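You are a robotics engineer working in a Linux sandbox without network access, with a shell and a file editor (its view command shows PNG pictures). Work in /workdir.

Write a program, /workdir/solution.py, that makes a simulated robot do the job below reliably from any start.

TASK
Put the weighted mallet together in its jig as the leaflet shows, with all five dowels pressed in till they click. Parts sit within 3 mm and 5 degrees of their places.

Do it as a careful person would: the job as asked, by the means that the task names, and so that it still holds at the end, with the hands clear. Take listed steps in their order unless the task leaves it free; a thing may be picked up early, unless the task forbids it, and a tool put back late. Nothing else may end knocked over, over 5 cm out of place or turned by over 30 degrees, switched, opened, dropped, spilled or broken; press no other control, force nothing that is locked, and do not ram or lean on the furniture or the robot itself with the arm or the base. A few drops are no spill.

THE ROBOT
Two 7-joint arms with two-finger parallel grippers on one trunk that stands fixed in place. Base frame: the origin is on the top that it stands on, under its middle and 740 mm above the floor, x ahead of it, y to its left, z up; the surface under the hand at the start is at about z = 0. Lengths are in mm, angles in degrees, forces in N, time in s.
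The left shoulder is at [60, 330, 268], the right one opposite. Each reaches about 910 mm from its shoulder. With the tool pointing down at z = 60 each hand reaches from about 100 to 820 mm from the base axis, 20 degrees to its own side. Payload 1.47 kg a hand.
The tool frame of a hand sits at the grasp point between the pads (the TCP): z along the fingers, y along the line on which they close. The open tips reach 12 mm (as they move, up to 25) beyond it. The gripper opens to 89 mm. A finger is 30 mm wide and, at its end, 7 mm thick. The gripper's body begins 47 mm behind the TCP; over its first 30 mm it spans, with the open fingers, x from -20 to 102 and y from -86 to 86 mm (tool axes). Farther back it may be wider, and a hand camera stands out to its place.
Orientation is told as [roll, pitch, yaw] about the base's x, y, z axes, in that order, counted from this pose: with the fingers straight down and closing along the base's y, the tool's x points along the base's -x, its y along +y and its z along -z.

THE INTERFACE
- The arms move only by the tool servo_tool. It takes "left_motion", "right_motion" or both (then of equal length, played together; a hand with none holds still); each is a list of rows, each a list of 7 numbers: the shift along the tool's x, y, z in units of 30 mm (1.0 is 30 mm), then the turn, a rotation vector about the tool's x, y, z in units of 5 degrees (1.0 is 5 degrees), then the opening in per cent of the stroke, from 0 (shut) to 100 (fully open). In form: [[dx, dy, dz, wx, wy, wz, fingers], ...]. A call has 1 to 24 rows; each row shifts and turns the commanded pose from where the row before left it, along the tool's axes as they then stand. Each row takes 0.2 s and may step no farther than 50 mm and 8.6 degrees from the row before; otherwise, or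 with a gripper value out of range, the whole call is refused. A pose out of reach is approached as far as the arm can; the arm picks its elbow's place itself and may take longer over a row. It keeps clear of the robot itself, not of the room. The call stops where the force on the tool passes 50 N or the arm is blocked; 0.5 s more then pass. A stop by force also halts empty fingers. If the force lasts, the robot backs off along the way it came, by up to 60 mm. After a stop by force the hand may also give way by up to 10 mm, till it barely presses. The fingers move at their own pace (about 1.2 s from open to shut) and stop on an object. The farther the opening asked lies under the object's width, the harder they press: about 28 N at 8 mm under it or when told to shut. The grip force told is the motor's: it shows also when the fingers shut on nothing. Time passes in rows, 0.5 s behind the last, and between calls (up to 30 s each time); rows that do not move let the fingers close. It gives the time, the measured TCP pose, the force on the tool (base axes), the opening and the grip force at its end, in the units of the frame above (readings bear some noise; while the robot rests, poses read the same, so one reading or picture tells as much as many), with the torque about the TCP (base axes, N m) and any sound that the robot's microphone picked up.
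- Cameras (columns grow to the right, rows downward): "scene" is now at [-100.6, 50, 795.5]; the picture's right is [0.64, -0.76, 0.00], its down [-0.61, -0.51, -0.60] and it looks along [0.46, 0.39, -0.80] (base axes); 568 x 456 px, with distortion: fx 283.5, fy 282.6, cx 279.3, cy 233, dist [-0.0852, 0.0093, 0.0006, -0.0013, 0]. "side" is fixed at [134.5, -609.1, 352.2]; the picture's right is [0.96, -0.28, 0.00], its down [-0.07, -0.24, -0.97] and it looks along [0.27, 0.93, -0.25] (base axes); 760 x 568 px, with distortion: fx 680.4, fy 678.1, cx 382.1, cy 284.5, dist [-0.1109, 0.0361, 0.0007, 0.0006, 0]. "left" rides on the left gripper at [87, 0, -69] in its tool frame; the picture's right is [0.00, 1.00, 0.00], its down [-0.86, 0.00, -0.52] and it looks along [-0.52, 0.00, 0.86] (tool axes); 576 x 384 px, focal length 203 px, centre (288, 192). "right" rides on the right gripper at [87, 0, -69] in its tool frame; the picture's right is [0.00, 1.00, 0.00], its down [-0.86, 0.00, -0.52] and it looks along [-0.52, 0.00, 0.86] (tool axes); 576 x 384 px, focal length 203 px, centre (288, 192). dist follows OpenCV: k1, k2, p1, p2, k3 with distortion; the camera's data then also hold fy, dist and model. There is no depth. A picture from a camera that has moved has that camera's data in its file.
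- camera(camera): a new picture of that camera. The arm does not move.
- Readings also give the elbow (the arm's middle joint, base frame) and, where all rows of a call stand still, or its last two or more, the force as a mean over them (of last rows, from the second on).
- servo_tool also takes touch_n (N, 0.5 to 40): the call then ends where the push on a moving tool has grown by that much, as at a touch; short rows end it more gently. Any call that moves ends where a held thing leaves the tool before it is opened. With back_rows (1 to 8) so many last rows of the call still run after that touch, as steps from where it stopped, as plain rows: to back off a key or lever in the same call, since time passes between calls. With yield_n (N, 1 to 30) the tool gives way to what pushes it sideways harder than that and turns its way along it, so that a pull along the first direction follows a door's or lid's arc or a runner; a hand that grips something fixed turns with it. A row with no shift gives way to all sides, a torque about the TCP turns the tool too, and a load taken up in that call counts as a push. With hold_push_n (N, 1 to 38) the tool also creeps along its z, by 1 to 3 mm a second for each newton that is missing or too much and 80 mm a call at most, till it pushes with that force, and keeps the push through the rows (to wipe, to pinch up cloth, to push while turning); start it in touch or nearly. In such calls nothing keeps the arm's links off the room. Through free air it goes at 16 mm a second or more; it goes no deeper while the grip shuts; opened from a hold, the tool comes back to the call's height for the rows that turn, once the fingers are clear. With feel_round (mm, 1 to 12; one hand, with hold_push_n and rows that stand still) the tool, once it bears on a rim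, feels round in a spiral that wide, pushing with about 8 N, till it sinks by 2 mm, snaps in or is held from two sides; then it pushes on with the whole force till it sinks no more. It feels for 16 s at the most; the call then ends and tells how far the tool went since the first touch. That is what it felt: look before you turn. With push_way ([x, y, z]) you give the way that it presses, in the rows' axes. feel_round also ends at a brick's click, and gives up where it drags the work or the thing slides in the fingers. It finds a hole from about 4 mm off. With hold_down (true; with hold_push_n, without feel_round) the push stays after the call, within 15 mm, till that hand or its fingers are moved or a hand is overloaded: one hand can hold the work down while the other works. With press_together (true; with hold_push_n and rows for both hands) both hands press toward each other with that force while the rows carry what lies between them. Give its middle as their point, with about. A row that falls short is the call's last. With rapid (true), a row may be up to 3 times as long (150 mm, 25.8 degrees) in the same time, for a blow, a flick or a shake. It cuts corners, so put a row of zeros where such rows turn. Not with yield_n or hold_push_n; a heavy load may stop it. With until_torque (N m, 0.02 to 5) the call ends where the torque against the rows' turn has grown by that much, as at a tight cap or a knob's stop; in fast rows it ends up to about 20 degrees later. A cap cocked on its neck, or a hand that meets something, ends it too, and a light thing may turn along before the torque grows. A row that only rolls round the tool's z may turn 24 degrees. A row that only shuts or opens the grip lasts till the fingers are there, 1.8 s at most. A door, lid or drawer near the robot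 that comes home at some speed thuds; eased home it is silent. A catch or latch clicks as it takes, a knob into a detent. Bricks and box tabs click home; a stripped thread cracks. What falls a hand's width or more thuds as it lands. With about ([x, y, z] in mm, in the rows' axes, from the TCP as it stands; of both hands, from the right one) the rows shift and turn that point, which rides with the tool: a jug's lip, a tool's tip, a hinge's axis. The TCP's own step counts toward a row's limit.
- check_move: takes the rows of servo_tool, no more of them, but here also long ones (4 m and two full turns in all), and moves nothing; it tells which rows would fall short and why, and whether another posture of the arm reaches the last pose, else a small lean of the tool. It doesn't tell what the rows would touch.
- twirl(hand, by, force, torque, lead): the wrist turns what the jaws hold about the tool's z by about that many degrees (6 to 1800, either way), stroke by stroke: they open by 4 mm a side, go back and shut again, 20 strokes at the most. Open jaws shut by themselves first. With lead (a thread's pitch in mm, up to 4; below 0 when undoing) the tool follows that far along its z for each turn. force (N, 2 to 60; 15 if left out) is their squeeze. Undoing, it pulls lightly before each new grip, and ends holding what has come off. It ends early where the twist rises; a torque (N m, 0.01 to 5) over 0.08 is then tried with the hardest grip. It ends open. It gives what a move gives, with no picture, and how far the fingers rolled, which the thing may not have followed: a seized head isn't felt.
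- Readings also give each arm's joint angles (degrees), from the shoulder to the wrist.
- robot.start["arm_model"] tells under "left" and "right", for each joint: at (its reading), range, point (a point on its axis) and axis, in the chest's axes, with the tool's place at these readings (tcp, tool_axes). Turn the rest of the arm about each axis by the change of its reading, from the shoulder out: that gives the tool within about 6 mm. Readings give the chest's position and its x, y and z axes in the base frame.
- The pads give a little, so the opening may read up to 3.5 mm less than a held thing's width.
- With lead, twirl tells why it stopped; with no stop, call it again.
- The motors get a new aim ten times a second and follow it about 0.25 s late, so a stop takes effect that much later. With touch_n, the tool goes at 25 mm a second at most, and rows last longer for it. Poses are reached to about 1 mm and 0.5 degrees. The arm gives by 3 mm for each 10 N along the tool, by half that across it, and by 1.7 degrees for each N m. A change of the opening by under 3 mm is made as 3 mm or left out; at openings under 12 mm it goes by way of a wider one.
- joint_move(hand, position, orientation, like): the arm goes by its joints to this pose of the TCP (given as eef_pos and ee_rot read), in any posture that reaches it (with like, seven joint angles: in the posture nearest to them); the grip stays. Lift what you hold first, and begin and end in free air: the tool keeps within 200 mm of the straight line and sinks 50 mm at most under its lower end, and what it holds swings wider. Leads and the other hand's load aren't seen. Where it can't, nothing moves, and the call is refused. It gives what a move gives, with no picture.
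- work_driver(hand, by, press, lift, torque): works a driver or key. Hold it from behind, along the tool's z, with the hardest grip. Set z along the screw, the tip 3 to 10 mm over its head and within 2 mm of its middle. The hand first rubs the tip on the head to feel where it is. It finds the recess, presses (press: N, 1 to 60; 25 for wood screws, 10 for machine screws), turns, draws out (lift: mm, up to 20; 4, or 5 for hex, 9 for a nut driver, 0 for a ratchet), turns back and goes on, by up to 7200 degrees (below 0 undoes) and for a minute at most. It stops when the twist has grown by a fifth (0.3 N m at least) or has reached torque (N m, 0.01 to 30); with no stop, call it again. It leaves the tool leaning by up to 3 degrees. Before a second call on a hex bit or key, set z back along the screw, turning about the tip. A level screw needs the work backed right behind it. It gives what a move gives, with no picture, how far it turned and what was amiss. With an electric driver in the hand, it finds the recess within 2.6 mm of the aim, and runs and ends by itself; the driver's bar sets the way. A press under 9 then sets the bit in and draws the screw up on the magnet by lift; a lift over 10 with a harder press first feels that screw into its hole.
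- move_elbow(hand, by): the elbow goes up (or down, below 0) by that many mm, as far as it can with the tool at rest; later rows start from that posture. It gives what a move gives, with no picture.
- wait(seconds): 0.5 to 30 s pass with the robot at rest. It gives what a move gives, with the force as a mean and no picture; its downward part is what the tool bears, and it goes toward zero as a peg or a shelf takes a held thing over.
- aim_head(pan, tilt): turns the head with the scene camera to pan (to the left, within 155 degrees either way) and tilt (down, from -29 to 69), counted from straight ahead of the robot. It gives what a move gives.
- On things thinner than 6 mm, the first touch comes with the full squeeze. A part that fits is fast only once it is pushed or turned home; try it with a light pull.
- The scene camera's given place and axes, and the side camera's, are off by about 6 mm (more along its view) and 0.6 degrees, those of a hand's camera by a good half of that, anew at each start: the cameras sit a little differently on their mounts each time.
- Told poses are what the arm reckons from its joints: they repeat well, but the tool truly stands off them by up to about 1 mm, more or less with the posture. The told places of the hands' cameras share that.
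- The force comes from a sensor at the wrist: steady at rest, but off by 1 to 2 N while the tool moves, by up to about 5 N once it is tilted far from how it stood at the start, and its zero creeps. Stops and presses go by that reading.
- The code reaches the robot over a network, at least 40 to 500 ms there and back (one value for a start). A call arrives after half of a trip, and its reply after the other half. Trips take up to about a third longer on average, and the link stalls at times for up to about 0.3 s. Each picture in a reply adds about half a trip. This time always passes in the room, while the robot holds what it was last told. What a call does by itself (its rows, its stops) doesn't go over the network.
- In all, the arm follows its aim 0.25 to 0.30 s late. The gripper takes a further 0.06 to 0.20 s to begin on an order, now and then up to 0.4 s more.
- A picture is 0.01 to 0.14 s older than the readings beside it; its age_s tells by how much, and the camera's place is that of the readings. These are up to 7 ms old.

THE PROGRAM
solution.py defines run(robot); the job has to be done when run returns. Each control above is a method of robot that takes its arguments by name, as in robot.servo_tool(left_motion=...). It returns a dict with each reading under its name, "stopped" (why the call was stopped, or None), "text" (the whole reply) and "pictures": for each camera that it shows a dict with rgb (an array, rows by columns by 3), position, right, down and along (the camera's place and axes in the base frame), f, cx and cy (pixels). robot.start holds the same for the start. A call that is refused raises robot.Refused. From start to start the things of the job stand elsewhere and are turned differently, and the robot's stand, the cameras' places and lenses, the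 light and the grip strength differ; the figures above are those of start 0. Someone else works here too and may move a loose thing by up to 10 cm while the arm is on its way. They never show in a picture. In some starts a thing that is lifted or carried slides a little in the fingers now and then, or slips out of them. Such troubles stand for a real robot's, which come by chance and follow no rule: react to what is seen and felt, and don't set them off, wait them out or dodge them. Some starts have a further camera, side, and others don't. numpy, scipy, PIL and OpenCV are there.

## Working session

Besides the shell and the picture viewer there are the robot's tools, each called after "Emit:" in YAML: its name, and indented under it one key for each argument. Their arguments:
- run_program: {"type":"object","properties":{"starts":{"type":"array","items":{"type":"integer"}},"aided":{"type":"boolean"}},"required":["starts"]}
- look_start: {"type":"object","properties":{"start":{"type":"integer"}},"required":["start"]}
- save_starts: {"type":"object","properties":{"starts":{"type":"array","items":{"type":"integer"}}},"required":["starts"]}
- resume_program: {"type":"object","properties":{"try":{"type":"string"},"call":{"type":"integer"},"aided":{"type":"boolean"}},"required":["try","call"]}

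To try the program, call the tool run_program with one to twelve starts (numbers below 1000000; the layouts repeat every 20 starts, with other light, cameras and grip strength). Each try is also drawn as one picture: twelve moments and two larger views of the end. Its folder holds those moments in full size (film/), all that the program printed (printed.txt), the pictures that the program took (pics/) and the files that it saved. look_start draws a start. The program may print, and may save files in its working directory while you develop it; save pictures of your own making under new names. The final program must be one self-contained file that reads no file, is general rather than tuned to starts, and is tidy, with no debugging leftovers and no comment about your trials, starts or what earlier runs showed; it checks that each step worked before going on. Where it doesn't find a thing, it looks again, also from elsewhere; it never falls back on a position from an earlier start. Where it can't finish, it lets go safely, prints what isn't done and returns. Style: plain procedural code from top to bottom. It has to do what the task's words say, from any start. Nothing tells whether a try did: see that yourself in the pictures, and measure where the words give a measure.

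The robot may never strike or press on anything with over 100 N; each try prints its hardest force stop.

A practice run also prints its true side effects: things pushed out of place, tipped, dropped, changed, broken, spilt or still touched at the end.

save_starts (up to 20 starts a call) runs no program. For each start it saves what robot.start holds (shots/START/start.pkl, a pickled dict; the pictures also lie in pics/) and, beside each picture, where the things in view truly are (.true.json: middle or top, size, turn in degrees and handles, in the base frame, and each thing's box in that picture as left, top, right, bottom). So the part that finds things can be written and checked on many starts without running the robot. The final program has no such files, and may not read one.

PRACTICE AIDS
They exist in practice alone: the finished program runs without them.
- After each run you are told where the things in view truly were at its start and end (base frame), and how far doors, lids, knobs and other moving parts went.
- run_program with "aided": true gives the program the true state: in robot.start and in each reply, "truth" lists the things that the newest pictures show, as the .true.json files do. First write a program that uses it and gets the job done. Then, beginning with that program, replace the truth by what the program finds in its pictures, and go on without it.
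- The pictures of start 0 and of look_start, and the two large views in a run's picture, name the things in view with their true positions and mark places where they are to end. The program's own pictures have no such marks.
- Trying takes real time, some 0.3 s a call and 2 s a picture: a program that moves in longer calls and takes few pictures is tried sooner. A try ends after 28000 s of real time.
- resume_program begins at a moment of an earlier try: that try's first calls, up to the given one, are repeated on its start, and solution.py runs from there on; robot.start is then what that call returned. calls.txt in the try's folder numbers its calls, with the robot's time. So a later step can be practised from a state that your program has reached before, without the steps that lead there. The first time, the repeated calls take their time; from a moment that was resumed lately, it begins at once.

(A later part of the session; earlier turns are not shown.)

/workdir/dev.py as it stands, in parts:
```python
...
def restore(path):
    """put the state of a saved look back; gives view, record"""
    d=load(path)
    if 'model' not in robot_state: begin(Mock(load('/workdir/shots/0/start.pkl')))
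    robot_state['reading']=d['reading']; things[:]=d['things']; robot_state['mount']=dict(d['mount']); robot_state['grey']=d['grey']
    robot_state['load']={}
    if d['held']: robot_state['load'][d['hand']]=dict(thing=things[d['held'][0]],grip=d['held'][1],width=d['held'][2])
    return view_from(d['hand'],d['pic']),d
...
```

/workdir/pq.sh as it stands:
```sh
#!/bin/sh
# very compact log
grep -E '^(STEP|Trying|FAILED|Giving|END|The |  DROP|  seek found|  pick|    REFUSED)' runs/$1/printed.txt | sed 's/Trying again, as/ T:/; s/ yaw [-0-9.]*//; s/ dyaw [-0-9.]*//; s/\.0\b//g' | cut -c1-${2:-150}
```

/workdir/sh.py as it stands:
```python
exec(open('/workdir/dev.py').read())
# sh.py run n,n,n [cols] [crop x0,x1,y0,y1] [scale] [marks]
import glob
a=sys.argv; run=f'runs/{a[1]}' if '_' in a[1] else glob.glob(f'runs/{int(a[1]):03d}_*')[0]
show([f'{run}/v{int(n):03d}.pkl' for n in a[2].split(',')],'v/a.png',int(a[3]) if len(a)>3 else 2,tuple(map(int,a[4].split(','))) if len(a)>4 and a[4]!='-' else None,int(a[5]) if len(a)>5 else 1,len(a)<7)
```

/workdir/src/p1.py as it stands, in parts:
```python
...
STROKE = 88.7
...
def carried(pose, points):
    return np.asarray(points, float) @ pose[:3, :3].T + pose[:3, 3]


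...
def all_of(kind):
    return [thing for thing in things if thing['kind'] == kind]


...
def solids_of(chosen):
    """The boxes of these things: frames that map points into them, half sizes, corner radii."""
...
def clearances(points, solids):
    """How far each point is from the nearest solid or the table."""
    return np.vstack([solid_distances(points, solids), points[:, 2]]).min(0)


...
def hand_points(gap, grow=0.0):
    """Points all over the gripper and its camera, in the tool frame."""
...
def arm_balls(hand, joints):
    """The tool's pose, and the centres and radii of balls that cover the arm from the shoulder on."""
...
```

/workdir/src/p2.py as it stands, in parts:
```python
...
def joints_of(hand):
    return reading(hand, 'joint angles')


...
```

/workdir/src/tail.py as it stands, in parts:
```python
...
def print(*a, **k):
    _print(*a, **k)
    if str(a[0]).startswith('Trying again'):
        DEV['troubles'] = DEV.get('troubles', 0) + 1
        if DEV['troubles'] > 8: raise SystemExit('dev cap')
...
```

```bash
cd /workdir; for r in 25 18; do awk '/^STEP \(.block/{f=1} f' runs/012_start$r/printed.txt | grep -E 'jm|REFUSED|Trying|confirm|pick|seek' | head -24 | sed 's/joint_move was refused: //; s/\.0\b//g' | cut -c1-200; echo; done; for r in 3 4 6 10; do ./pq.sh 012_start$r | grep -v '^STEP\|pick left final'; done; grep -h REFUSED runs/0{08,09,10,11}*/printed.txt | sed 's/joint_move was refused: //; s/\.0\b//g' | cut -c1-200 | head
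```

```text
    REFUSED it found no way there; nothing moved [34, 12, 31, 128, -24, 53, 70] -> [28, 37, 62, 105, -49, 63, 100] [187, -214, 133]
    REFUSED it found no way there; nothing moved [34, 15, 40, 122, -25, 56, 44] -> [28, 36, 60, 116, -43, 63, -16] [149, -130, 68]
    REFUSED it found no way there; nothing moved [34, 15, 40, 122, -25, 56, 44] -> [66, 20, 20, 115, -9, 46, 71] [105, -189, 97]
    REFUSED it found no way there; nothing moved [25, 29, 57, 116, -35, 59, 64] -> [21, 56, 80, 112, -60, 70, 105] [90, -184, 97]
    REFUSED it found no way there; nothing moved [24, 28, 58, 116, -34, 60, 63] -> [21, 56, 80, 112, -60, 70, -75] [90, -184, 97]
Trying again, as the block does not keep its place.
  seek block [97.8, -186.4, 11] yaw 69.7 tilt 0 | err [-0.2, 1.6, 0] dyaw -0.3 ttilt 0 [590s]
    REFUSED it found no way there; nothing moved [24, 28, 58, 116, -34, 60, 63] -> [22, 36, 69, 113, -41, 65, -54] [137, -160, 116]
    REFUSED it found no way there; nothing moved [24, 28, 58, 116, -34, 60, 63] -> [22, 41, 73, 108, -44, 71, -89] [135, -169, 134]
    seek(part, sites + (empty_rack_holes() if kind == 'dowel' else []))
  File "solution.py", line 1105, in seek

    REFUSED it found no way there; nothing moved [34, -6, 2, 142, 0, 44, 36] -> [80, 22, 0, 110, -0, 47, 134] [155, -202, 97]
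    REFUSED it found no way there; nothing moved [34, -6, 2, 142, 0, 44, 36] -> [79, 21, 0, 112, -0, 47, 133] [160, -195, 97]
    REFUSED it found no way there; nothing moved [34, -6, 2, 142, 0, 44, 36] -> [80, 23, 0, 109, -0, 48, 135] [151, -208, 97]
  confirm True [0.88, 0.84] block [154.9, -202.6, 11] yaw 144.5 tilt 0 | err [-0.1, -0.6, 0] dyaw 0.5 ttilt 0
  confirm True [0.84, 0.8] block [155, -202.8, 11] yaw 143.9 tilt 0 | err [-0, -0.8, 0] dyaw -0.1 ttilt 0
Trying again, as the block does not keep its place.
  seek block [155, -202.8, 11] yaw 143.9 tilt 0 | err [-0, -0.8, 0] dyaw -0.1 ttilt 0 [440s]
    REFUSED it found no way there; nothing moved [80, 19, -2, 118, 13, 38, 122] -> [80, 18, 0, 107, -0, 55, 150] [155, -203, 150]
    REFUSED it found no way there; nothing moved [48, 22, 30, 113, -18, 52, -110] -> [44, 23, 40, 107, -17, 57, -168] [155, -203, 150]
    REFUSED it found no way there; nothing moved [64, 20, 15, 110, -9, 53, 5] -> [80, 18, 0, 107, -0, 55, 120] [155, -203, 150]
    REFUSED it found no way there; nothing moved [64, 20, 15, 110, -9, 53, 5] -> [80, 15, 0, 103, -0, 62, 150] [155, -203, 200]
    REFUSED it found no way there; nothing moved [64, 20, 15, 110, -9, 53, 5] -> [80, 18, 0, 107, -0, 55, 90] [155, -203, 150]
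    REFUSED it found no way there; nothing moved [50, 22, 29, 110, -14, 57, -80] -> [45, 19, 40, 103, -13, 63, -171] [155, -203, 200]
    REFUSED it found no way there; nothing moved [50, 22, 29, 110, -14, 57, -80] -> [80, 15, 0, 103, -0, 62, 120] [155, -203, 200]
    REFUSED it found no way there; nothing moved [50, 22, 29, 110, -14, 57, -80] -> [65, 17, 15, 103, -7, 63, 35] [177, -189, 178]
    REFUSED it found no way there; nothing moved [50, 22, 29, 110, -14, 57, -80] -> [80, 15, 0, 103, -0, 62, 90] [155, -203, 200]
    REFUSED it found no way there; nothing moved [50, 22, 29, 110, -14, 57, -80] -> [45, 16, 40, 97, -11, 71, -172] [155, -203, 250]
    REFUSED it found no way there; nothing moved [50, 22, 29, 110, -14, 57, -80] -> [80, 13, 0, 97, -0, 70, 120] [155, -203, 250]
    REFUSED it found no way there; nothing moved [50, 22, 29, 110, -14, 57, -80] -> [80, 13, 0, 97, -0, 70, 90] [155, -203, 250]
    REFUSED it found no way there; nothing moved [72, 4, -2, 132, 2, 18, 85] -> [80, 18, 0, 107, -0, 55, 80] [155, -203, 150]
    REFUSED it found no way there; nothing moved [72, 4, -2, 132, 2, 18, 85] -> [80, 18, 0, 107, -0, 55, 110] [155, -203, 150]
    REFUSED it found no way there; nothing moved [74, 10, 1, 117, 1, 41, 82] -> [80, 15, 0, 103, -0, 62, 80] [155, -203, 200]
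    REFUSED it found no way there; nothing moved [74, 10, 1, 117, 1, 41, 82] -> [80, 18, 0, 107, -0, 55, 140] [155, -203, 150]
    REFUSED it found no way there; nothing moved [74, 10, 1, 117, 1, 41, 82] -> [80, 15, 0, 103, -0, 62, 110] [155, -203, 200]

 T: the fingers met something on their way down to the block.
 T: the fingers met something on their way down to the block.
The mallet is put together.
END [704s] real 365 looks 64
 T: the fingers met something on their way down to the marked cheek.
The mallet is put together.
END [829s] real 403 looks 72
The mallet is put together.
END [699s] real 373 looks 68
  pick left spare [356, 150, 16] head -44 tilt 25 w 58+20 tcp [0, -2.6, 28.5]
 T: the fingers did not close on the handle.
The mallet is put together.
END [803s] real 421 looks 71
    REFUSED it found no way there; nothing moved [-17, -13, 33, 146, -106, -16, -115] -> [-13, -7, 17, 142, -53, 13, -62] [558, 286, 199]
    REFUSED it found no way there; nothing moved [-17, -13, 33, 146, -106, -16, -115] -> [-5, -19, 17, 153, -53, 14, -54] [494, 243, 196]
    REFUSED it found no way there; nothing moved [12, -9, 2, 149, 131, -24, 131] -> [21, -5, 1, 145, 73, 6, 119] [522, 193, 168]
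    REFUSED it found no way there; nothing moved [12, -9, 2, 149, 131, -24, 131] -> [22, -9, 1, 148, 90, 1, 98] [503, 222, 170]
```

```bash
cd /workdir; cat > t16.py <<'EOF'
exec(open('/workdir/dev.py').read())
import re,ast
restore('runs/012_start18/v050.pkl')
ok,bad=set(),set()
for r in ('18','25'):
    for l in open(f'runs/012_start{r}/printed.txt'):
        a=[tuple(ast.literal_eval(x)) for x in re.findall(r'\[[-0-9., ]+\]',l)]
        if 'REFUSED' in l: ok.add(a[0]); bad.add(a[1])
        elif l.startswith('    jm left'): ok.add(a[2])
tr,cr,rr=arm_balls('right',joints_of('right'))
print(joints_of('right')); print(np.c_[cr.round(),rr])
rows=[]
for j in ok|bad:
    t,c,r=arm_balls('left',np.array(j)); 
    d=np.linalg.norm(c[:,None]-cr[None],axis=2); i,k=np.unravel_index((d-r[:,None]-rr[None]).argmin(),d.shape)
    tk=np.hypot(c[:,0],c[:,1])-r-45
    hp=carried(t,hand_points(STROKE)); col=clearances(hp,solids_of(all_of('column')+all_of('trunk')))
    hd=(np.linalg.norm(hp[:,None]-cr[None],axis=2)-rr).min()
    rows.append((round(d[i,k]-r[i]-rr[k]),'BAD' if j in bad and j not in ok else 'ok ',int(i),int(k),'trunk',round(tk.min()),int(tk.argmin()),'hand-arm',round(hd),[int(v) for v in j],t[:3,3].round().tolist()))
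for r in sorted(rows):
    if r[0]<110 or r[1]=='BAD' or r[5]<40: print(*r)
EOF
python t16.py | awk 'NR<16 || NR%2==0' | cut -c1-150
```

```text
[-1.950e+01 -4.020e+01  4.000e-01  1.363e+02  1.000e-01  8.410e+01
  1.258e+02]
[[  60. -330.  268.   58.]
 [  37. -394.  268.   58.]
 [ -15. -352.  343.   58.]
 [ -66. -309.  417.   58.]
 [-118. -267.  492.   58.]
 [ -80. -280.  526.   55.]
 [ -56. -209.  525.   55.]
 [  20. -255.  536.   55.]
 [  97. -302.  546.   48.]
 [ 173. -348.  556.   48.]
 [ 249. -394.  566.   48.]
 [ 229. -451.  567.   48.]
 [ 320. -420.  469.   45.]
 [ 320. -420.  409.   45.]]
34 BAD 11 7 trunk 56 9 hand-arm 34 [80, 13, 0, 97, 0, 70, 80] [154.0, -203.0, 251.0]
34 BAD 11 7 trunk 56 9 hand-arm 65 [80, 13, 0, 97, 0, 70, 110] [154.0, -203.0, 251.0]
34 BAD 11 7 trunk 56 9 hand-arm 73 [80, 13, 0, 97, 0, 70, 120] [154.0, -203.0, 251.0]
34 BAD 12 0 trunk 61 5 hand-arm 40 [79, 34, 0, 84, 0, 77, 109] [166.0, -216.0, 131.0]
35 ok  11 7 trunk 57 9 hand-arm 76 [79, 13, 1, 97, 0, 70, 140] [154.0, -203.0, 251.0]
41 BAD 11 7 trunk 66 9 hand-arm 35 [62, 14, 20, 97, -5, 70, 83] [157.0, -203.0, 248.0]
41 BAD 11 7 trunk 66 9 hand-arm 66 [62, 14, 20, 97, -5, 70, 113] [157.0, -203.0, 248.0]
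43 BAD 11 7 trunk 130 11 hand-arm 43 [38, 40, 60, 79, -29, 94, 108] [168.0, -197.0, 224.0]
43 BAD 11 7 trunk 130 11 hand-arm 65 [38, 40, 60, 79, -29, 94, 138] [168.0, -197.0, 224.0]
46 ok  11 7 trunk 46 9 hand-arm 77 [79, 10, 2, 102, 0, 68, 151] [142.0, -189.0, 244.0]
48 BAD 11 7 trunk 44 9 hand-arm 32 [81, 10, 0, 103, 0, 68, 81] [141.0, -183.0, 237.0]
48 BAD 11 7 trunk 44 9 hand-arm 78 [81, 10, 0, 103, 0, 68, 141] [141.0, -183.0, 237.0]
48 ok  11 7 trunk 49 9 hand-arm 80 [82, 10, -2, 102, 0, 68, 150] [151.0, -187.0, 244.0]
49 BAD 12 0 trunk 32 11 hand-arm 36 [21, 56, 80, 112, -60, 70, -75] [94.0, -183.0, 96.0]
49 BAD 12 0 trunk 68 8 hand-arm 53 [79, 26, 0, 104, 0, 50, 133] [168.0, -223.0, 101.0]
50 ok  11 7 trunk 47 9 hand-arm 78 [77, 10, 4, 103, -1, 68, 151] [145.0, -183.0, 237.0]
51 BAD 11 7 trunk 50 9 hand-arm 39 [80, 10, 0, 103, 0, 68, 80] [150.0, -182.0, 237.0]
51 BAD 11 7 trunk 50 9 hand-arm 47 [80, 10, 0, 103, 0, 68, 10] [150.0, -182.0, 237.0]
51 BAD 11 7 trunk 50 9 hand-arm 84 [80, 10, 0, 103, 0, 68, 140] [150.0, -182.0, 237.0]
51 ok  11 7 trunk 76 9 hand-arm 44 [72, 14, 6, 98, -2, 67, 69] [182.0, -205.0, 238.0]
52 BAD 11 7 trunk 48 11 hand-arm 41 [80, 9, 0, 103, 0, 68, 80] [150.0, -182.0, 246.0]
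52 BAD 11 7 trunk 48 11 hand-arm 72 [80, 9, 0, 103, 0, 68, 110] [150.0, -182.0, 246.0]
52 ok  11 7 trunk 56 9 hand-arm 84 [80, 10, -1, 102, 0, 67, 148] [161.0, -190.0, 246.0]
53 BAD 12 0 trunk 61 8 hand-arm 59 [80, 23, 0, 109, 0, 48, 135] [155.0, -207.0, 99.0]
53 ok  11 7 trunk 58 11 hand-arm 46 [77, 10, 2, 102, 0, 67, 79] [161.0, -190.0, 246.0]
54 BAD 11 7 trunk 61 11 hand-arm 45 [30, 22, 60, 97, -20, 73, -166] [149.0, -200.0, 250.0]
55 BAD 11 7 trunk 56 9 hand-arm 32 [79, 10, 0, 103, 0, 67, 39] [160.0, -185.0, 238.0]
55 BAD 12 0 trunk 61 8 hand-arm 60 [80, 22, 0, 110, 0, 47, 134] [155.0, -207.0, 103.0]
55 ok  11 7 trunk 56 11 hand-arm 84 [78, 10, 1, 103, 0, 67, 148] [160.0, -185.0, 238.0]
55 ok  11 7 trunk 61 9 hand-arm 87 [80, 10, -2, 102, 0, 67, 148] [170.0, -188.0, 246.0]
56 BAD 12 0 trunk 60 9 hand-arm 32 [80, 20, 0, 109, 0, 51, 10] [154.0, -202.0, 123.0]
56 BAD 12 0 trunk 60 9 hand-arm 49 [80, 20, 0, 109, 0, 51, 110] [154.0, -202.0, 123.0]
56 BAD 12 0 trunk 60 9 hand-arm 57 [80, 20, 0, 109, 0, 51, 120] [154.0, -202.0, 123.0]
56 BAD 13 0 trunk 57 9 hand-arm 31 [80, 15, 0, 103, 0, 62, 80] [154.0, -203.0, 198.0]
56 BAD 13 0 trunk 57 9 hand-arm 49 [80, 15, 0, 103, 0, 62, 110] [154.0, -203.0, 198.0]
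56 BAD 13 0 trunk 57 9 hand-arm 57 [80, 15, 0, 103, 0, 62, 120] [154.0, -203.0, 198.0]
57 BAD 12 0 trunk 66 11 hand-arm 35 [44, 25, 40, 108, -20, 54, -167] [158.0, -202.0, 127.0]
57 BAD 13 0 trunk 59 9 hand-arm 32 [80, 18, 0, 107, 0, 55, 80] [154.0, -203.0, 151.0]
57 BAD 13 0 trunk 59 9 hand-arm 48 [80, 18, 0, 107, 0, 55, 110] [154.0, -203.0, 151.0]
57 BAD 13 0 trunk 59 9 hand-arm 57 [80, 18, 0, 107, 0, 55, 120] [154.0, -203.0, 151.0]
57 ok  11 7 trunk 57 11 hand-arm 49 [75, 10, 4, 103, -1, 67, 79] [164.0, -184.0, 238.0]
57 ok  11 7 trunk 88 8 hand-arm 88 [74, 22, 2, 92, -1, 75, 124] [195.0, -192.0, 196.0]
59 BAD 12 0 trunk 51 11 hand-arm 33 [22, 41, 73, 108, -44, 71, -89] [139.0, -173.0, 135.0]
59 BAD 12 0 trunk 72 11 hand-arm 36 [28, 37, 62, 105, -49, 63, 100] [194.0, -212.0, 132.0]
59 ok  11 7 trunk 60 11 hand-arm 87 [78, 10, 0, 103, 0, 67, 149] [169.0, -183.0, 238.0]
61 BAD 12 0 trunk 66 11 hand-arm 37 [44, 23, 40, 107, -17, 57, -168] [156.0, -199.0, 145.0]
62 BAD 13 0 trunk 45 9 hand-arm 30 [81, 12, 0, 108, 0, 60, 81] [142.0, -187.0, 193.0]
62 BAD 13 0 trunk 45 9 hand-arm 58 [81, 12, 0, 108, 0, 60, 121] [142.0, -187.0, 193.0]
62 BAD 13 0 trunk 45 9 hand-arm 68 [81, 12, 0, 108, 0, 60, 141] [142.0, -187.0, 193.0]
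63 BAD 11 7 trunk 71 9 hand-arm 61 [78, 16, 0, 102, 0, 62, 148] [174.0, -204.0, 196.0]
64 ok  11 7 trunk 98 8 hand-arm 104 [72, 20, 2, 92, -1, 74, 103] [215.0, -194.0, 216.0]
65 BAD 12 0 trunk 46 9 hand-arm 40 [81, 15, 0, 112, 0, 53, 91] [142.0, -186.0, 146.0]
65 BAD 12 0 trunk 46 9 hand-arm 58 [81, 15, 0, 112, 0, 53, 121] [142.0, -186.0, 146.0]
65 BAD 12 0 trunk 46 9 hand-arm 68 [81, 15, 0, 112, 0, 53, 141] [142.0, -186.0, 146.0]
65 BAD 13 0 trunk 73 9 hand-arm 23 [77, 19, 1, 107, 3, 52, 39] [167.0, -212.0, 146.0]
66 BAD 12 0 trunk 76 11 hand-arm 40 [43, 24, 40, 106, -18, 56, -169] [169.0, -206.0, 146.0]
67 BAD 11 7 trunk 42 9 hand-arm 54 [115, 16, -40, 108, 12, 60, 170] [164.0, -185.0, 187.0]
67 BAD 12 0 trunk 70 9 hand-arm 29 [78, 20, 0, 110, 6, 47, 46] [161.0, -212.0, 123.0]
67 ok  11 7 trunk 83 8 hand-arm 88 [76, 18, 0, 99, 0, 70, 137] [187.0, -181.0, 190.0]
68 BAD 12 0 trunk 64 9 hand-arm 74 [79, 21, 0, 112, 0, 47, 133] [162.0, -194.0, 99.0]
68 BAD 13 0 trunk 51 9 hand-arm 38 [80, 12, 0, 108, 0, 60, 80] [151.0, -186.0, 193.0]
68 BAD 13 0 trunk 51 9 hand-arm 44 [80, 12, 0, 108, 0, 60, 10] [151.0, -186.0, 193.0]
68 BAD 13 0 trunk 51 9 hand-arm 66 [80, 12, 0, 108, 0, 60, 120] [151.0, -186.0, 193.0]
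68 BAD 13 0 trunk 51 9 hand-arm 70 [80, 12, 0, 108, 0, 60, 150] [151.0, -186.0, 193.0]
70 BAD 12 0 trunk 65 9 hand-arm 73 [79, 22, 0, 112, 0, 47, 133] [161.0, -191.0, 90.0]
70 BAD 12 0 trunk 72 8 hand-arm 46 [78, 19, 0, 107, 0, 54, 78] [173.0, -202.0, 143.0]
70 BAD 12 0 trunk 72 8 hand-arm 62 [78, 19, 0, 107, 0, 54, 148] [173.0, -202.0, 143.0]
70 BAD 12 0 trunk 72 8 hand-arm 72 [78, 19, 0, 107, 0, 54, 118] [173.0, -202.0, 143.0]
71 BAD 12 0 trunk 51 11 hand-arm 37 [80, 15, 0, 112, 0, 53, 20] [151.0, -185.0, 146.0]
71 BAD 12 0 trunk 51 11 hand-arm 42 [80, 15, 0, 112, 0, 53, 81] [151.0, -185.0, 146.0]
71 BAD 12 0 trunk 51 11 hand-arm 46 [80, 15, 0, 112, 0, 53, 90] [151.0, -185.0, 146.0]
71 BAD 12 0 trunk 51 11 hand-arm 57 [80, 15, 0, 112, 0, 53, 110] [151.0, -185.0, 146.0]
71 BAD 12 0 trunk 51 11 hand-arm 70 [80, 15, 0, 112, 0, 53, 151] [151.0, -185.0, 146.0]
71 BAD 12 0 trunk 51 11 hand-arm 74 [80, 15, 0, 112, 0, 53, 140] [151.0, -185.0, 146.0]
71 BAD 13 0 trunk 76 11 hand-arm 28 [65, 17, 15, 103, -7, 63, 35] [175.0, -194.0, 183.0]
71 ok  11 7 trunk 104 11 hand-arm 43 [58, 16, 18, 96, -3, 70, -43] [206.0, -196.0, 236.0]
72 BAD 12 0 trunk 74 8 hand-arm 77 [80, 24, -3, 96, -2, 73, 129] [185.0, -176.0, 153.0]
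73 BAD 13 0 trunk 56 11 hand-arm 30 [79, 12, 0, 108, 0, 59, 49] [161.0, -188.0, 194.0]
73 BAD 13 0 trunk 56 11 hand-arm 45 [79, 12, 0, 108, 0, 59, 79] [161.0, -188.0, 194.0]
73 BAD 13 0 trunk 56 11 hand-arm 72 [79, 12, 0, 108, 0, 59, 119] [161.0, -188.0, 194.0]
73 ok  12 0 trunk 49 11 hand-arm 47 [35, 29, 49, 114, -36, 50, -76] [169.0, -186.0, 92.0]
74 BAD 12 0 trunk 57 11 hand-arm 36 [79, 16, 0, 112, 0, 52, 39] [160.0, -185.0, 139.0]
74 BAD 12 0 trunk 57 11 hand-arm 41 [79, 16, 0, 112, 0, 52, 69] [160.0, -185.0, 139.0]
74 BAD 12 0 trunk 57 11 hand-arm 50 [79, 16, 0, 112, 0, 52, 9] [160.0, -185.0, 139.0]
74 BAD 12 0 trunk 57 11 hand-arm 52 [79, 16, 0, 112, 0, 52, 89] [160.0, -185.0, 139.0]
74 BAD 12 0 trunk 57 11 hand-arm 73 [79, 16, 0, 112, 0, 52, 119] [160.0, -185.0, 139.0]
74 BAD 12 0 trunk 57 11 hand-arm 79 [79, 16, 0, 112, 0, 52, 139] [160.0, -185.0, 139.0]
74 BAD 12 0 trunk 85 5 hand-arm 79 [77, 27, -1, 93, 0, 75, 124] [187.0, -179.0, 143.0]
74 BAD 13 0 trunk 56 11 hand-arm 32 [79, 12, 0, 108, 0, 60, 49] [160.0, -184.0, 193.0]
74 BAD 13 0 trunk 56 11 hand-arm 46 [79, 12, 0, 108, 0, 60, 79] [160.0, -184.0, 193.0]
74 BAD 13 0 trunk 56 11 hand-arm 64 [79, 12, 0, 108, 0, 60, 109] [160.0, -184.0, 193.0]
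74 BAD 13 0 trunk 56 11 hand-arm 75 [79, 12, 0, 108, 0, 60, 149] [160.0, -184.0, 193.0]
74 BAD 13 0 trunk 76 11 hand-arm 32 [67, 18, 12, 107, -2, 58, 31] [165.0, -189.0, 150.0]
74 BAD 13 0 trunk 93 11 hand-arm 45 [45, 23, 37, 101, -12, 66, -102] [172.0, -191.0, 170.0]
75 BAD 13 0 trunk 76 9 hand-arm 43 [66, 18, 14, 104, -5, 65, 14] [165.0, -178.0, 165.0]
75 ok  11 7 trunk 77 9 hand-arm 44 [74, 15, 3, 104, -1, 62, 59] [184.0, -191.0, 191.0]
75 ok  12 0 trunk 57 11 hand-arm 42 [77, 16, 2, 112, -1, 52, 69] [162.0, -185.0, 139.0]
76 BAD 11 7 trunk 95 11 hand-arm 71 [63, 17, 14, 100, -6, 70, 0] [199.0, -174.0, 196.0]
76 ok  12 0 trunk 57 11 hand-arm 43 [76, 16, 3, 112, -1, 52, 70] [162.0, -185.0, 139.0]
77 BAD 11 7 trunk 69 9 hand-arm 48 [75, 14, 3, 106, -2, 61, -6] [176.0, -186.0, 188.0]
78 BAD 12 0 trunk 65 11 hand-arm 64 [53, 25, 27, 113, -15, 45, 47] [168.0, -192.0, 81.0]
78 BAD 12 0 trunk 72 11 hand-arm 20 [60, 19, 19, 110, -5, 53, -67] [169.0, -189.0, 132.0]
78 ok  12 0 trunk 70 11 hand-arm 55 [64, 20, 15, 110, -9, 53, 5] [179.0, -184.0, 120.0]
80 BAD 12 0 trunk 60 11 hand-arm 25 [61, 17, 20, 109, -9, 63, -23] [162.0, -158.0, 147.0]
81 ok  12 0 trunk 61 9 hand-arm 86 [80, 19, -2, 117, 14, 38, 122] [152.0, -205.0, 100.0]
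83 BAD 13 0 trunk 74 11 hand-arm 24 [75, 16, 2, 108, -2, 55, -49] [186.0, -194.0, 163.0]
83 ok  12 0 trunk 65 11 hand-arm 61 [78, 18, 0, 111, -4, 56, 70] [177.0, -166.0, 123.0]
84 BAD 12 0 trunk 88 11 hand-arm 29 [59, 21, 19, 107, -5, 57, -49] [179.0, -185.0, 130.0]
85 ok  12 0 trunk 58 11 hand-arm 91 [80, 19, -2, 118, 13, 38, 122] [152.0, -197.0, 93.0]
86 ok  11 7 trunk 64 9 hand-arm 57 [90, 15, -14, 108, 3, 59, 70] [180.0, -180.0, 170.0]
86 ok  12 0 trunk 48 11 hand-arm 41 [45, 20, 36, 115, -18, 52, -31] [169.0, -166.0, 114.0]
86 ok  12 0 trunk 76 11 hand-arm 47 [77, 19, -1, 113, 6, 42, 20] [183.0, -209.0, 119.0]
87 BAD 13 0 trunk 87 11 hand-arm 28 [55, 19, 23, 105, -11, 56, -51] [203.0, -204.0, 167.0]
87 ok  12 0 trunk 75 11 hand-arm 61 [52, 23, 28, 110, -10, 60, -92] [162.0, -153.0, 103.0]
87 ok  13 0 trunk 49 11 hand-arm 69 [73, 9, 3, 116, 1, 39, 83] [195.0, -218.0, 200.0]
89 BAD 12 0 trunk 65 11 hand-arm 65 [53, 19, 27, 110, -15, 60, -99] [184.0, -160.0, 133.0]
89 ok  12 0 trunk 90 8 hand-arm 35 [74, 23, 1, 110, 7, 42, -73] [193.0, -218.0, 102.0]
90 BAD 13 0 trunk 71 11 hand-arm 31 [60, 13, 17, 109, -1, 57, -49] [180.0, -186.0, 186.0]
90 ok  12 0 trunk 51 11 hand-arm 52 [39, 24, 42, 116, -23, 50, -36] [169.0, -164.0, 93.0]
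90 ok  12 0 trunk 64 11 hand-arm 59 [26, 30, 54, 117, -29, 39, 84] [170.0, -205.0, 102.0]
91 ok  12 0 trunk 62 11 hand-arm 50 [42, 18, 40, 108, -14, 66, -116] [168.0, -156.0, 166.0]
92 BAD 12 0 trunk 85 11 hand-arm 36 [48, 21, 32, 105, -13, 66, -67] [185.0, -164.0, 151.0]
92 ok  12 0 trunk 76 11 hand-arm 59 [50, 22, 29, 110, -14, 57, -80] [185.0, -166.0, 114.0]
93 ok  12 0 trunk 74 11 hand-arm 53 [74, 17, 2, 114, 9, 48, 28] [167.0, -186.0, 123.0]
94 ok  13 0 trunk 79 11 hand-arm 36 [71, 15, 5, 107, -3, 58, -33] [197.0, -186.0, 175.0]
95 ok  11 7 trunk 101 11 hand-arm 54 [35, 23, 46, 100, -16, 68, -133] [200.0, -187.0, 193.0]
96 ok  12 0 trunk 47 11 hand-arm 49 [66, 16, 12, 116, -16, 49, -25] [199.0, -165.0, 120.0]
96 ok  12 0 trunk 61 11 hand-arm 74 [32, 28, 48, 116, -31, 46, 81] [185.0, -180.0, 88.0]
96 ok  12 0 trunk 100 8 hand-arm 69 [68, 23, 7, 106, -3, 54, 31] [206.0, -191.0, 113.0]
97 ok  11 7 trunk 84 11 hand-arm 70 [77, 16, -2, 106, -5, 61, 61] [212.0, -174.0, 170.0]
98 ok  12 0 trunk 68 11 hand-arm 49 [60, 18, 17, 113, -9, 51, -22] [193.0, -173.0, 122.0]
99 BAD 13 0 trunk 78 11 hand-arm 40 [56, 16, 21, 109, -4, 59, -57] [184.0, -172.0, 160.0]
99 ok  13 0 trunk 56 11 hand-arm 80 [73, 11, 2, 116, -2, 42, 83] [206.0, -200.0, 174.0]
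101 ok  12 0 trunk 64 11 hand-arm 65 [73, 18, 3, 117, 4, 44, -17] [176.0, -175.0, 98.0]
101 ok  13 0 trunk 92 11 hand-arm 58 [71, 18, 3, 111, 8, 49, 39] [190.0, -195.0, 133.0]
103 ok  12 0 trunk 45 11 hand-arm 80 [48, 19, 31, 118, -20, 50, 108] [186.0, -149.0, 98.0]
103 ok  13 0 trunk 32 11 hand-arm 65 [5, 35, 78, 127, -56, 41, 118] [152.0, -177.0, 124.0]
105 BAD 12 0 trunk 103 11 hand-arm 48 [58, 21, 17, 107, -3, 56, -64] [202.0, -183.0, 129.0]
105 ok  13 0 trunk 110 9 hand-arm 108 [42, 20, 32, 121, 44, 42, 84] [118.0, -198.0, 119.0]
107 ok  12 0 trunk 66 11 hand-arm 62 [55, 19, 22, 115, -9, 53, -60] [184.0, -150.0, 102.0]
107 ok  13 0 trunk 90 11 hand-arm 113 [55, 18, 20, 121, 35, 39, 97] [134.0, -194.0, 106.0]
108 BAD 12 0 trunk 63 11 hand-arm 51 [57, 15, 20, 113, -10, 57, -63] [196.0, -154.0, 143.0]
109 ok  12 0 trunk 56 11 hand-arm 92 [25, 29, 57, 116, -35, 59, 64] [188.0, -138.0, 96.0]
145 ok  12 0 trunk 30 11 hand-arm 138 [90, 7, -17, 126, -13, 41, 118] [231.0, -136.0, 143.0]
403 BAD 10 0 trunk 165 1 hand-arm 413 [5, 15, 38, 126, 163, -51, -22] [308.0, 167.0, 107.0]
```

```bash
cd /workdir; for r in 3 4 10; do grep -B5 -A3 'Trying' runs/012_start$r/printed.txt | grep -v 'look \|jm ' | sed 's/\.0\b//g' | cut -c1-170; echo; done; grep -B3 -A3 'REFUSED.*163.0, -51' runs/012_start{18,25}/printed.txt | sed 's/\.0\b//g' | cut -c30-200
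```

```text
STEP ('block', 0, 41) [440s] real 225
  confirm True [0.85, 0.81, 0.21] block [277.6, 66.7, 11] yaw 104.1 tilt 0 | err [-0.4, -0.3, 0] dyaw 0.1 ttilt 0
  pick left final head 14 tilt 0 w 58+20 tcp [0, 0, 28.1]
    servo [278.5, 66.7, 43.8] aim [277.8, 66.7, 27.9] F [-0.3, 0.7, 1.6] gap 77.6  stopped in row 10 (left hand): the force on the tool changed by as muc
Trying again, as the fingers met something on their way down to the block.
  confirm True [0.88, 0.84] block [277.6, 67, 11] yaw 104 tilt 0 | err [-0.4, 0, 0] dyaw -0 ttilt 0
  pick left final head -166 tilt 0 w 58+20 tcp [0, 0, 28.1]
    servo [277.6, 67.3, 43.9] aim [277.8, 67.1, 27.8] F [-0.6, 1, 1] gap 77.6  stopped in row 10 (left hand): the force on the tool changed by as muc
Trying again, as the fingers met something on their way down to the block.
  confirm True [0.86, 0.82] block [277.4, 66.6, 11] yaw 104 tilt 0 | err [-0.6, -0.4, 0] dyaw 0 ttilt 0
  pick left final head 14 tilt 0 w 58+20 tcp [0, -7.9, 28.1]

STEP ('marked cheek', 0, 0) [52s] real 61
  confirm True [0.82, 0.78, 0] marked cheek [285.7, 392.7, 9] yaw 126.1 tilt 0 | err [-1.3, -0.3, -0] dyaw 0.1 ttilt 0
  pick left final head 36 tilt 0 w 58+20 tcp [0, 0, 27.1]
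    servo [285.8, 392.4, 34] aim [285.6, 392.5, 27] F [0.1, 0, 1.9] gap 78  stopped in row 12 (left hand): the force on the tool changed by as muc
Trying again, as the fingers met something on their way down to the marked cheek.
  confirm True [0.68, 0.26, 0.06] marked cheek [330.1, 462.9, 9] yaw 123.8 tilt 0 | err [-0.9, 0.9, -0] dyaw 0.8 ttilt 0

  inspect 0.9 [0.53, 0.51, 0.42, 0.5, 0.5] off [-0.1, 0.7, 0.9] dowel [485.5, 109.3, 39.9] yaw -0.2 tilt 0.1 | err [1.5, 0.3, 0.9] ttilt 0
STEP ('handle', 0, 0) [486s] real 250
  confirm True [0.71, 0.67, 0.58] handle [337.7, 290.5, 11] yaw -6.1 tilt 0 | err [0.7, 0.5, 0] dyaw -0.1 ttilt 0
  pick left final head -6 tilt 0 w 32+20 tcp [-88, 0, 31.6]
Trying again, as the fingers did not close on the handle.
  confirm True [0.7, 0.6, 0.41] handle [337.9, 354.2, 11] yaw -11.9 tilt 0 | err [0.9, 0.2, 0] dyaw 0.1 ttilt 0

    look 11 line_up_over [132s]
  confirm True [0.81, 0.77, 0.29] marked cheek [212, 362.3, 9] yaw 35.6 tilt 0 | err [-1, 0.3, 0] dyaw -0.4 ttilt 0
  pick left spare [305, 101, 16] head -54 tilt 12 w 58+20 tcp [0, -1.3, 26.8]
    REFUSED joint_move was refused: it found no way there; nothing moved [6, -12, 1, 156, 168, -46, 141] -> [5, 15, 38, 126, 163, -51, -22] [311, 167, 109]
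Trying again, as joint_move was refused: it found no way there; nothing moved.
    jm left [288, 308, 116] like [0, 3, 21, 139, 164, -50, 38] got [8, 3, 13, 139, 164, -50, 38] 
    jm left [337, 202, 114] like [-5, 18, 42, 122, 160, -55, -65] got [-6, 19, 42, 122, 160, -55, -64] 
```

```bash
cd /workdir; grep -A1 "^STEP ('block', 0, 41)" runs/012_start3/printed.txt; grep -A3 "^STEP ('block', 0, 41)" runs/012_start3/printed.txt | grep look; n=$(grep -A3 "^STEP ('block', 0, 41)" runs/012_start3/printed.txt | grep look | awk '{print $2}'); python sh.py 012_start3 5,$n 2 - 1
```

```text
STEP ('block', 0, 41) [440s] real 225
    look 39 line_up_over [445s]
    look 39 line_up_over [445s]
```

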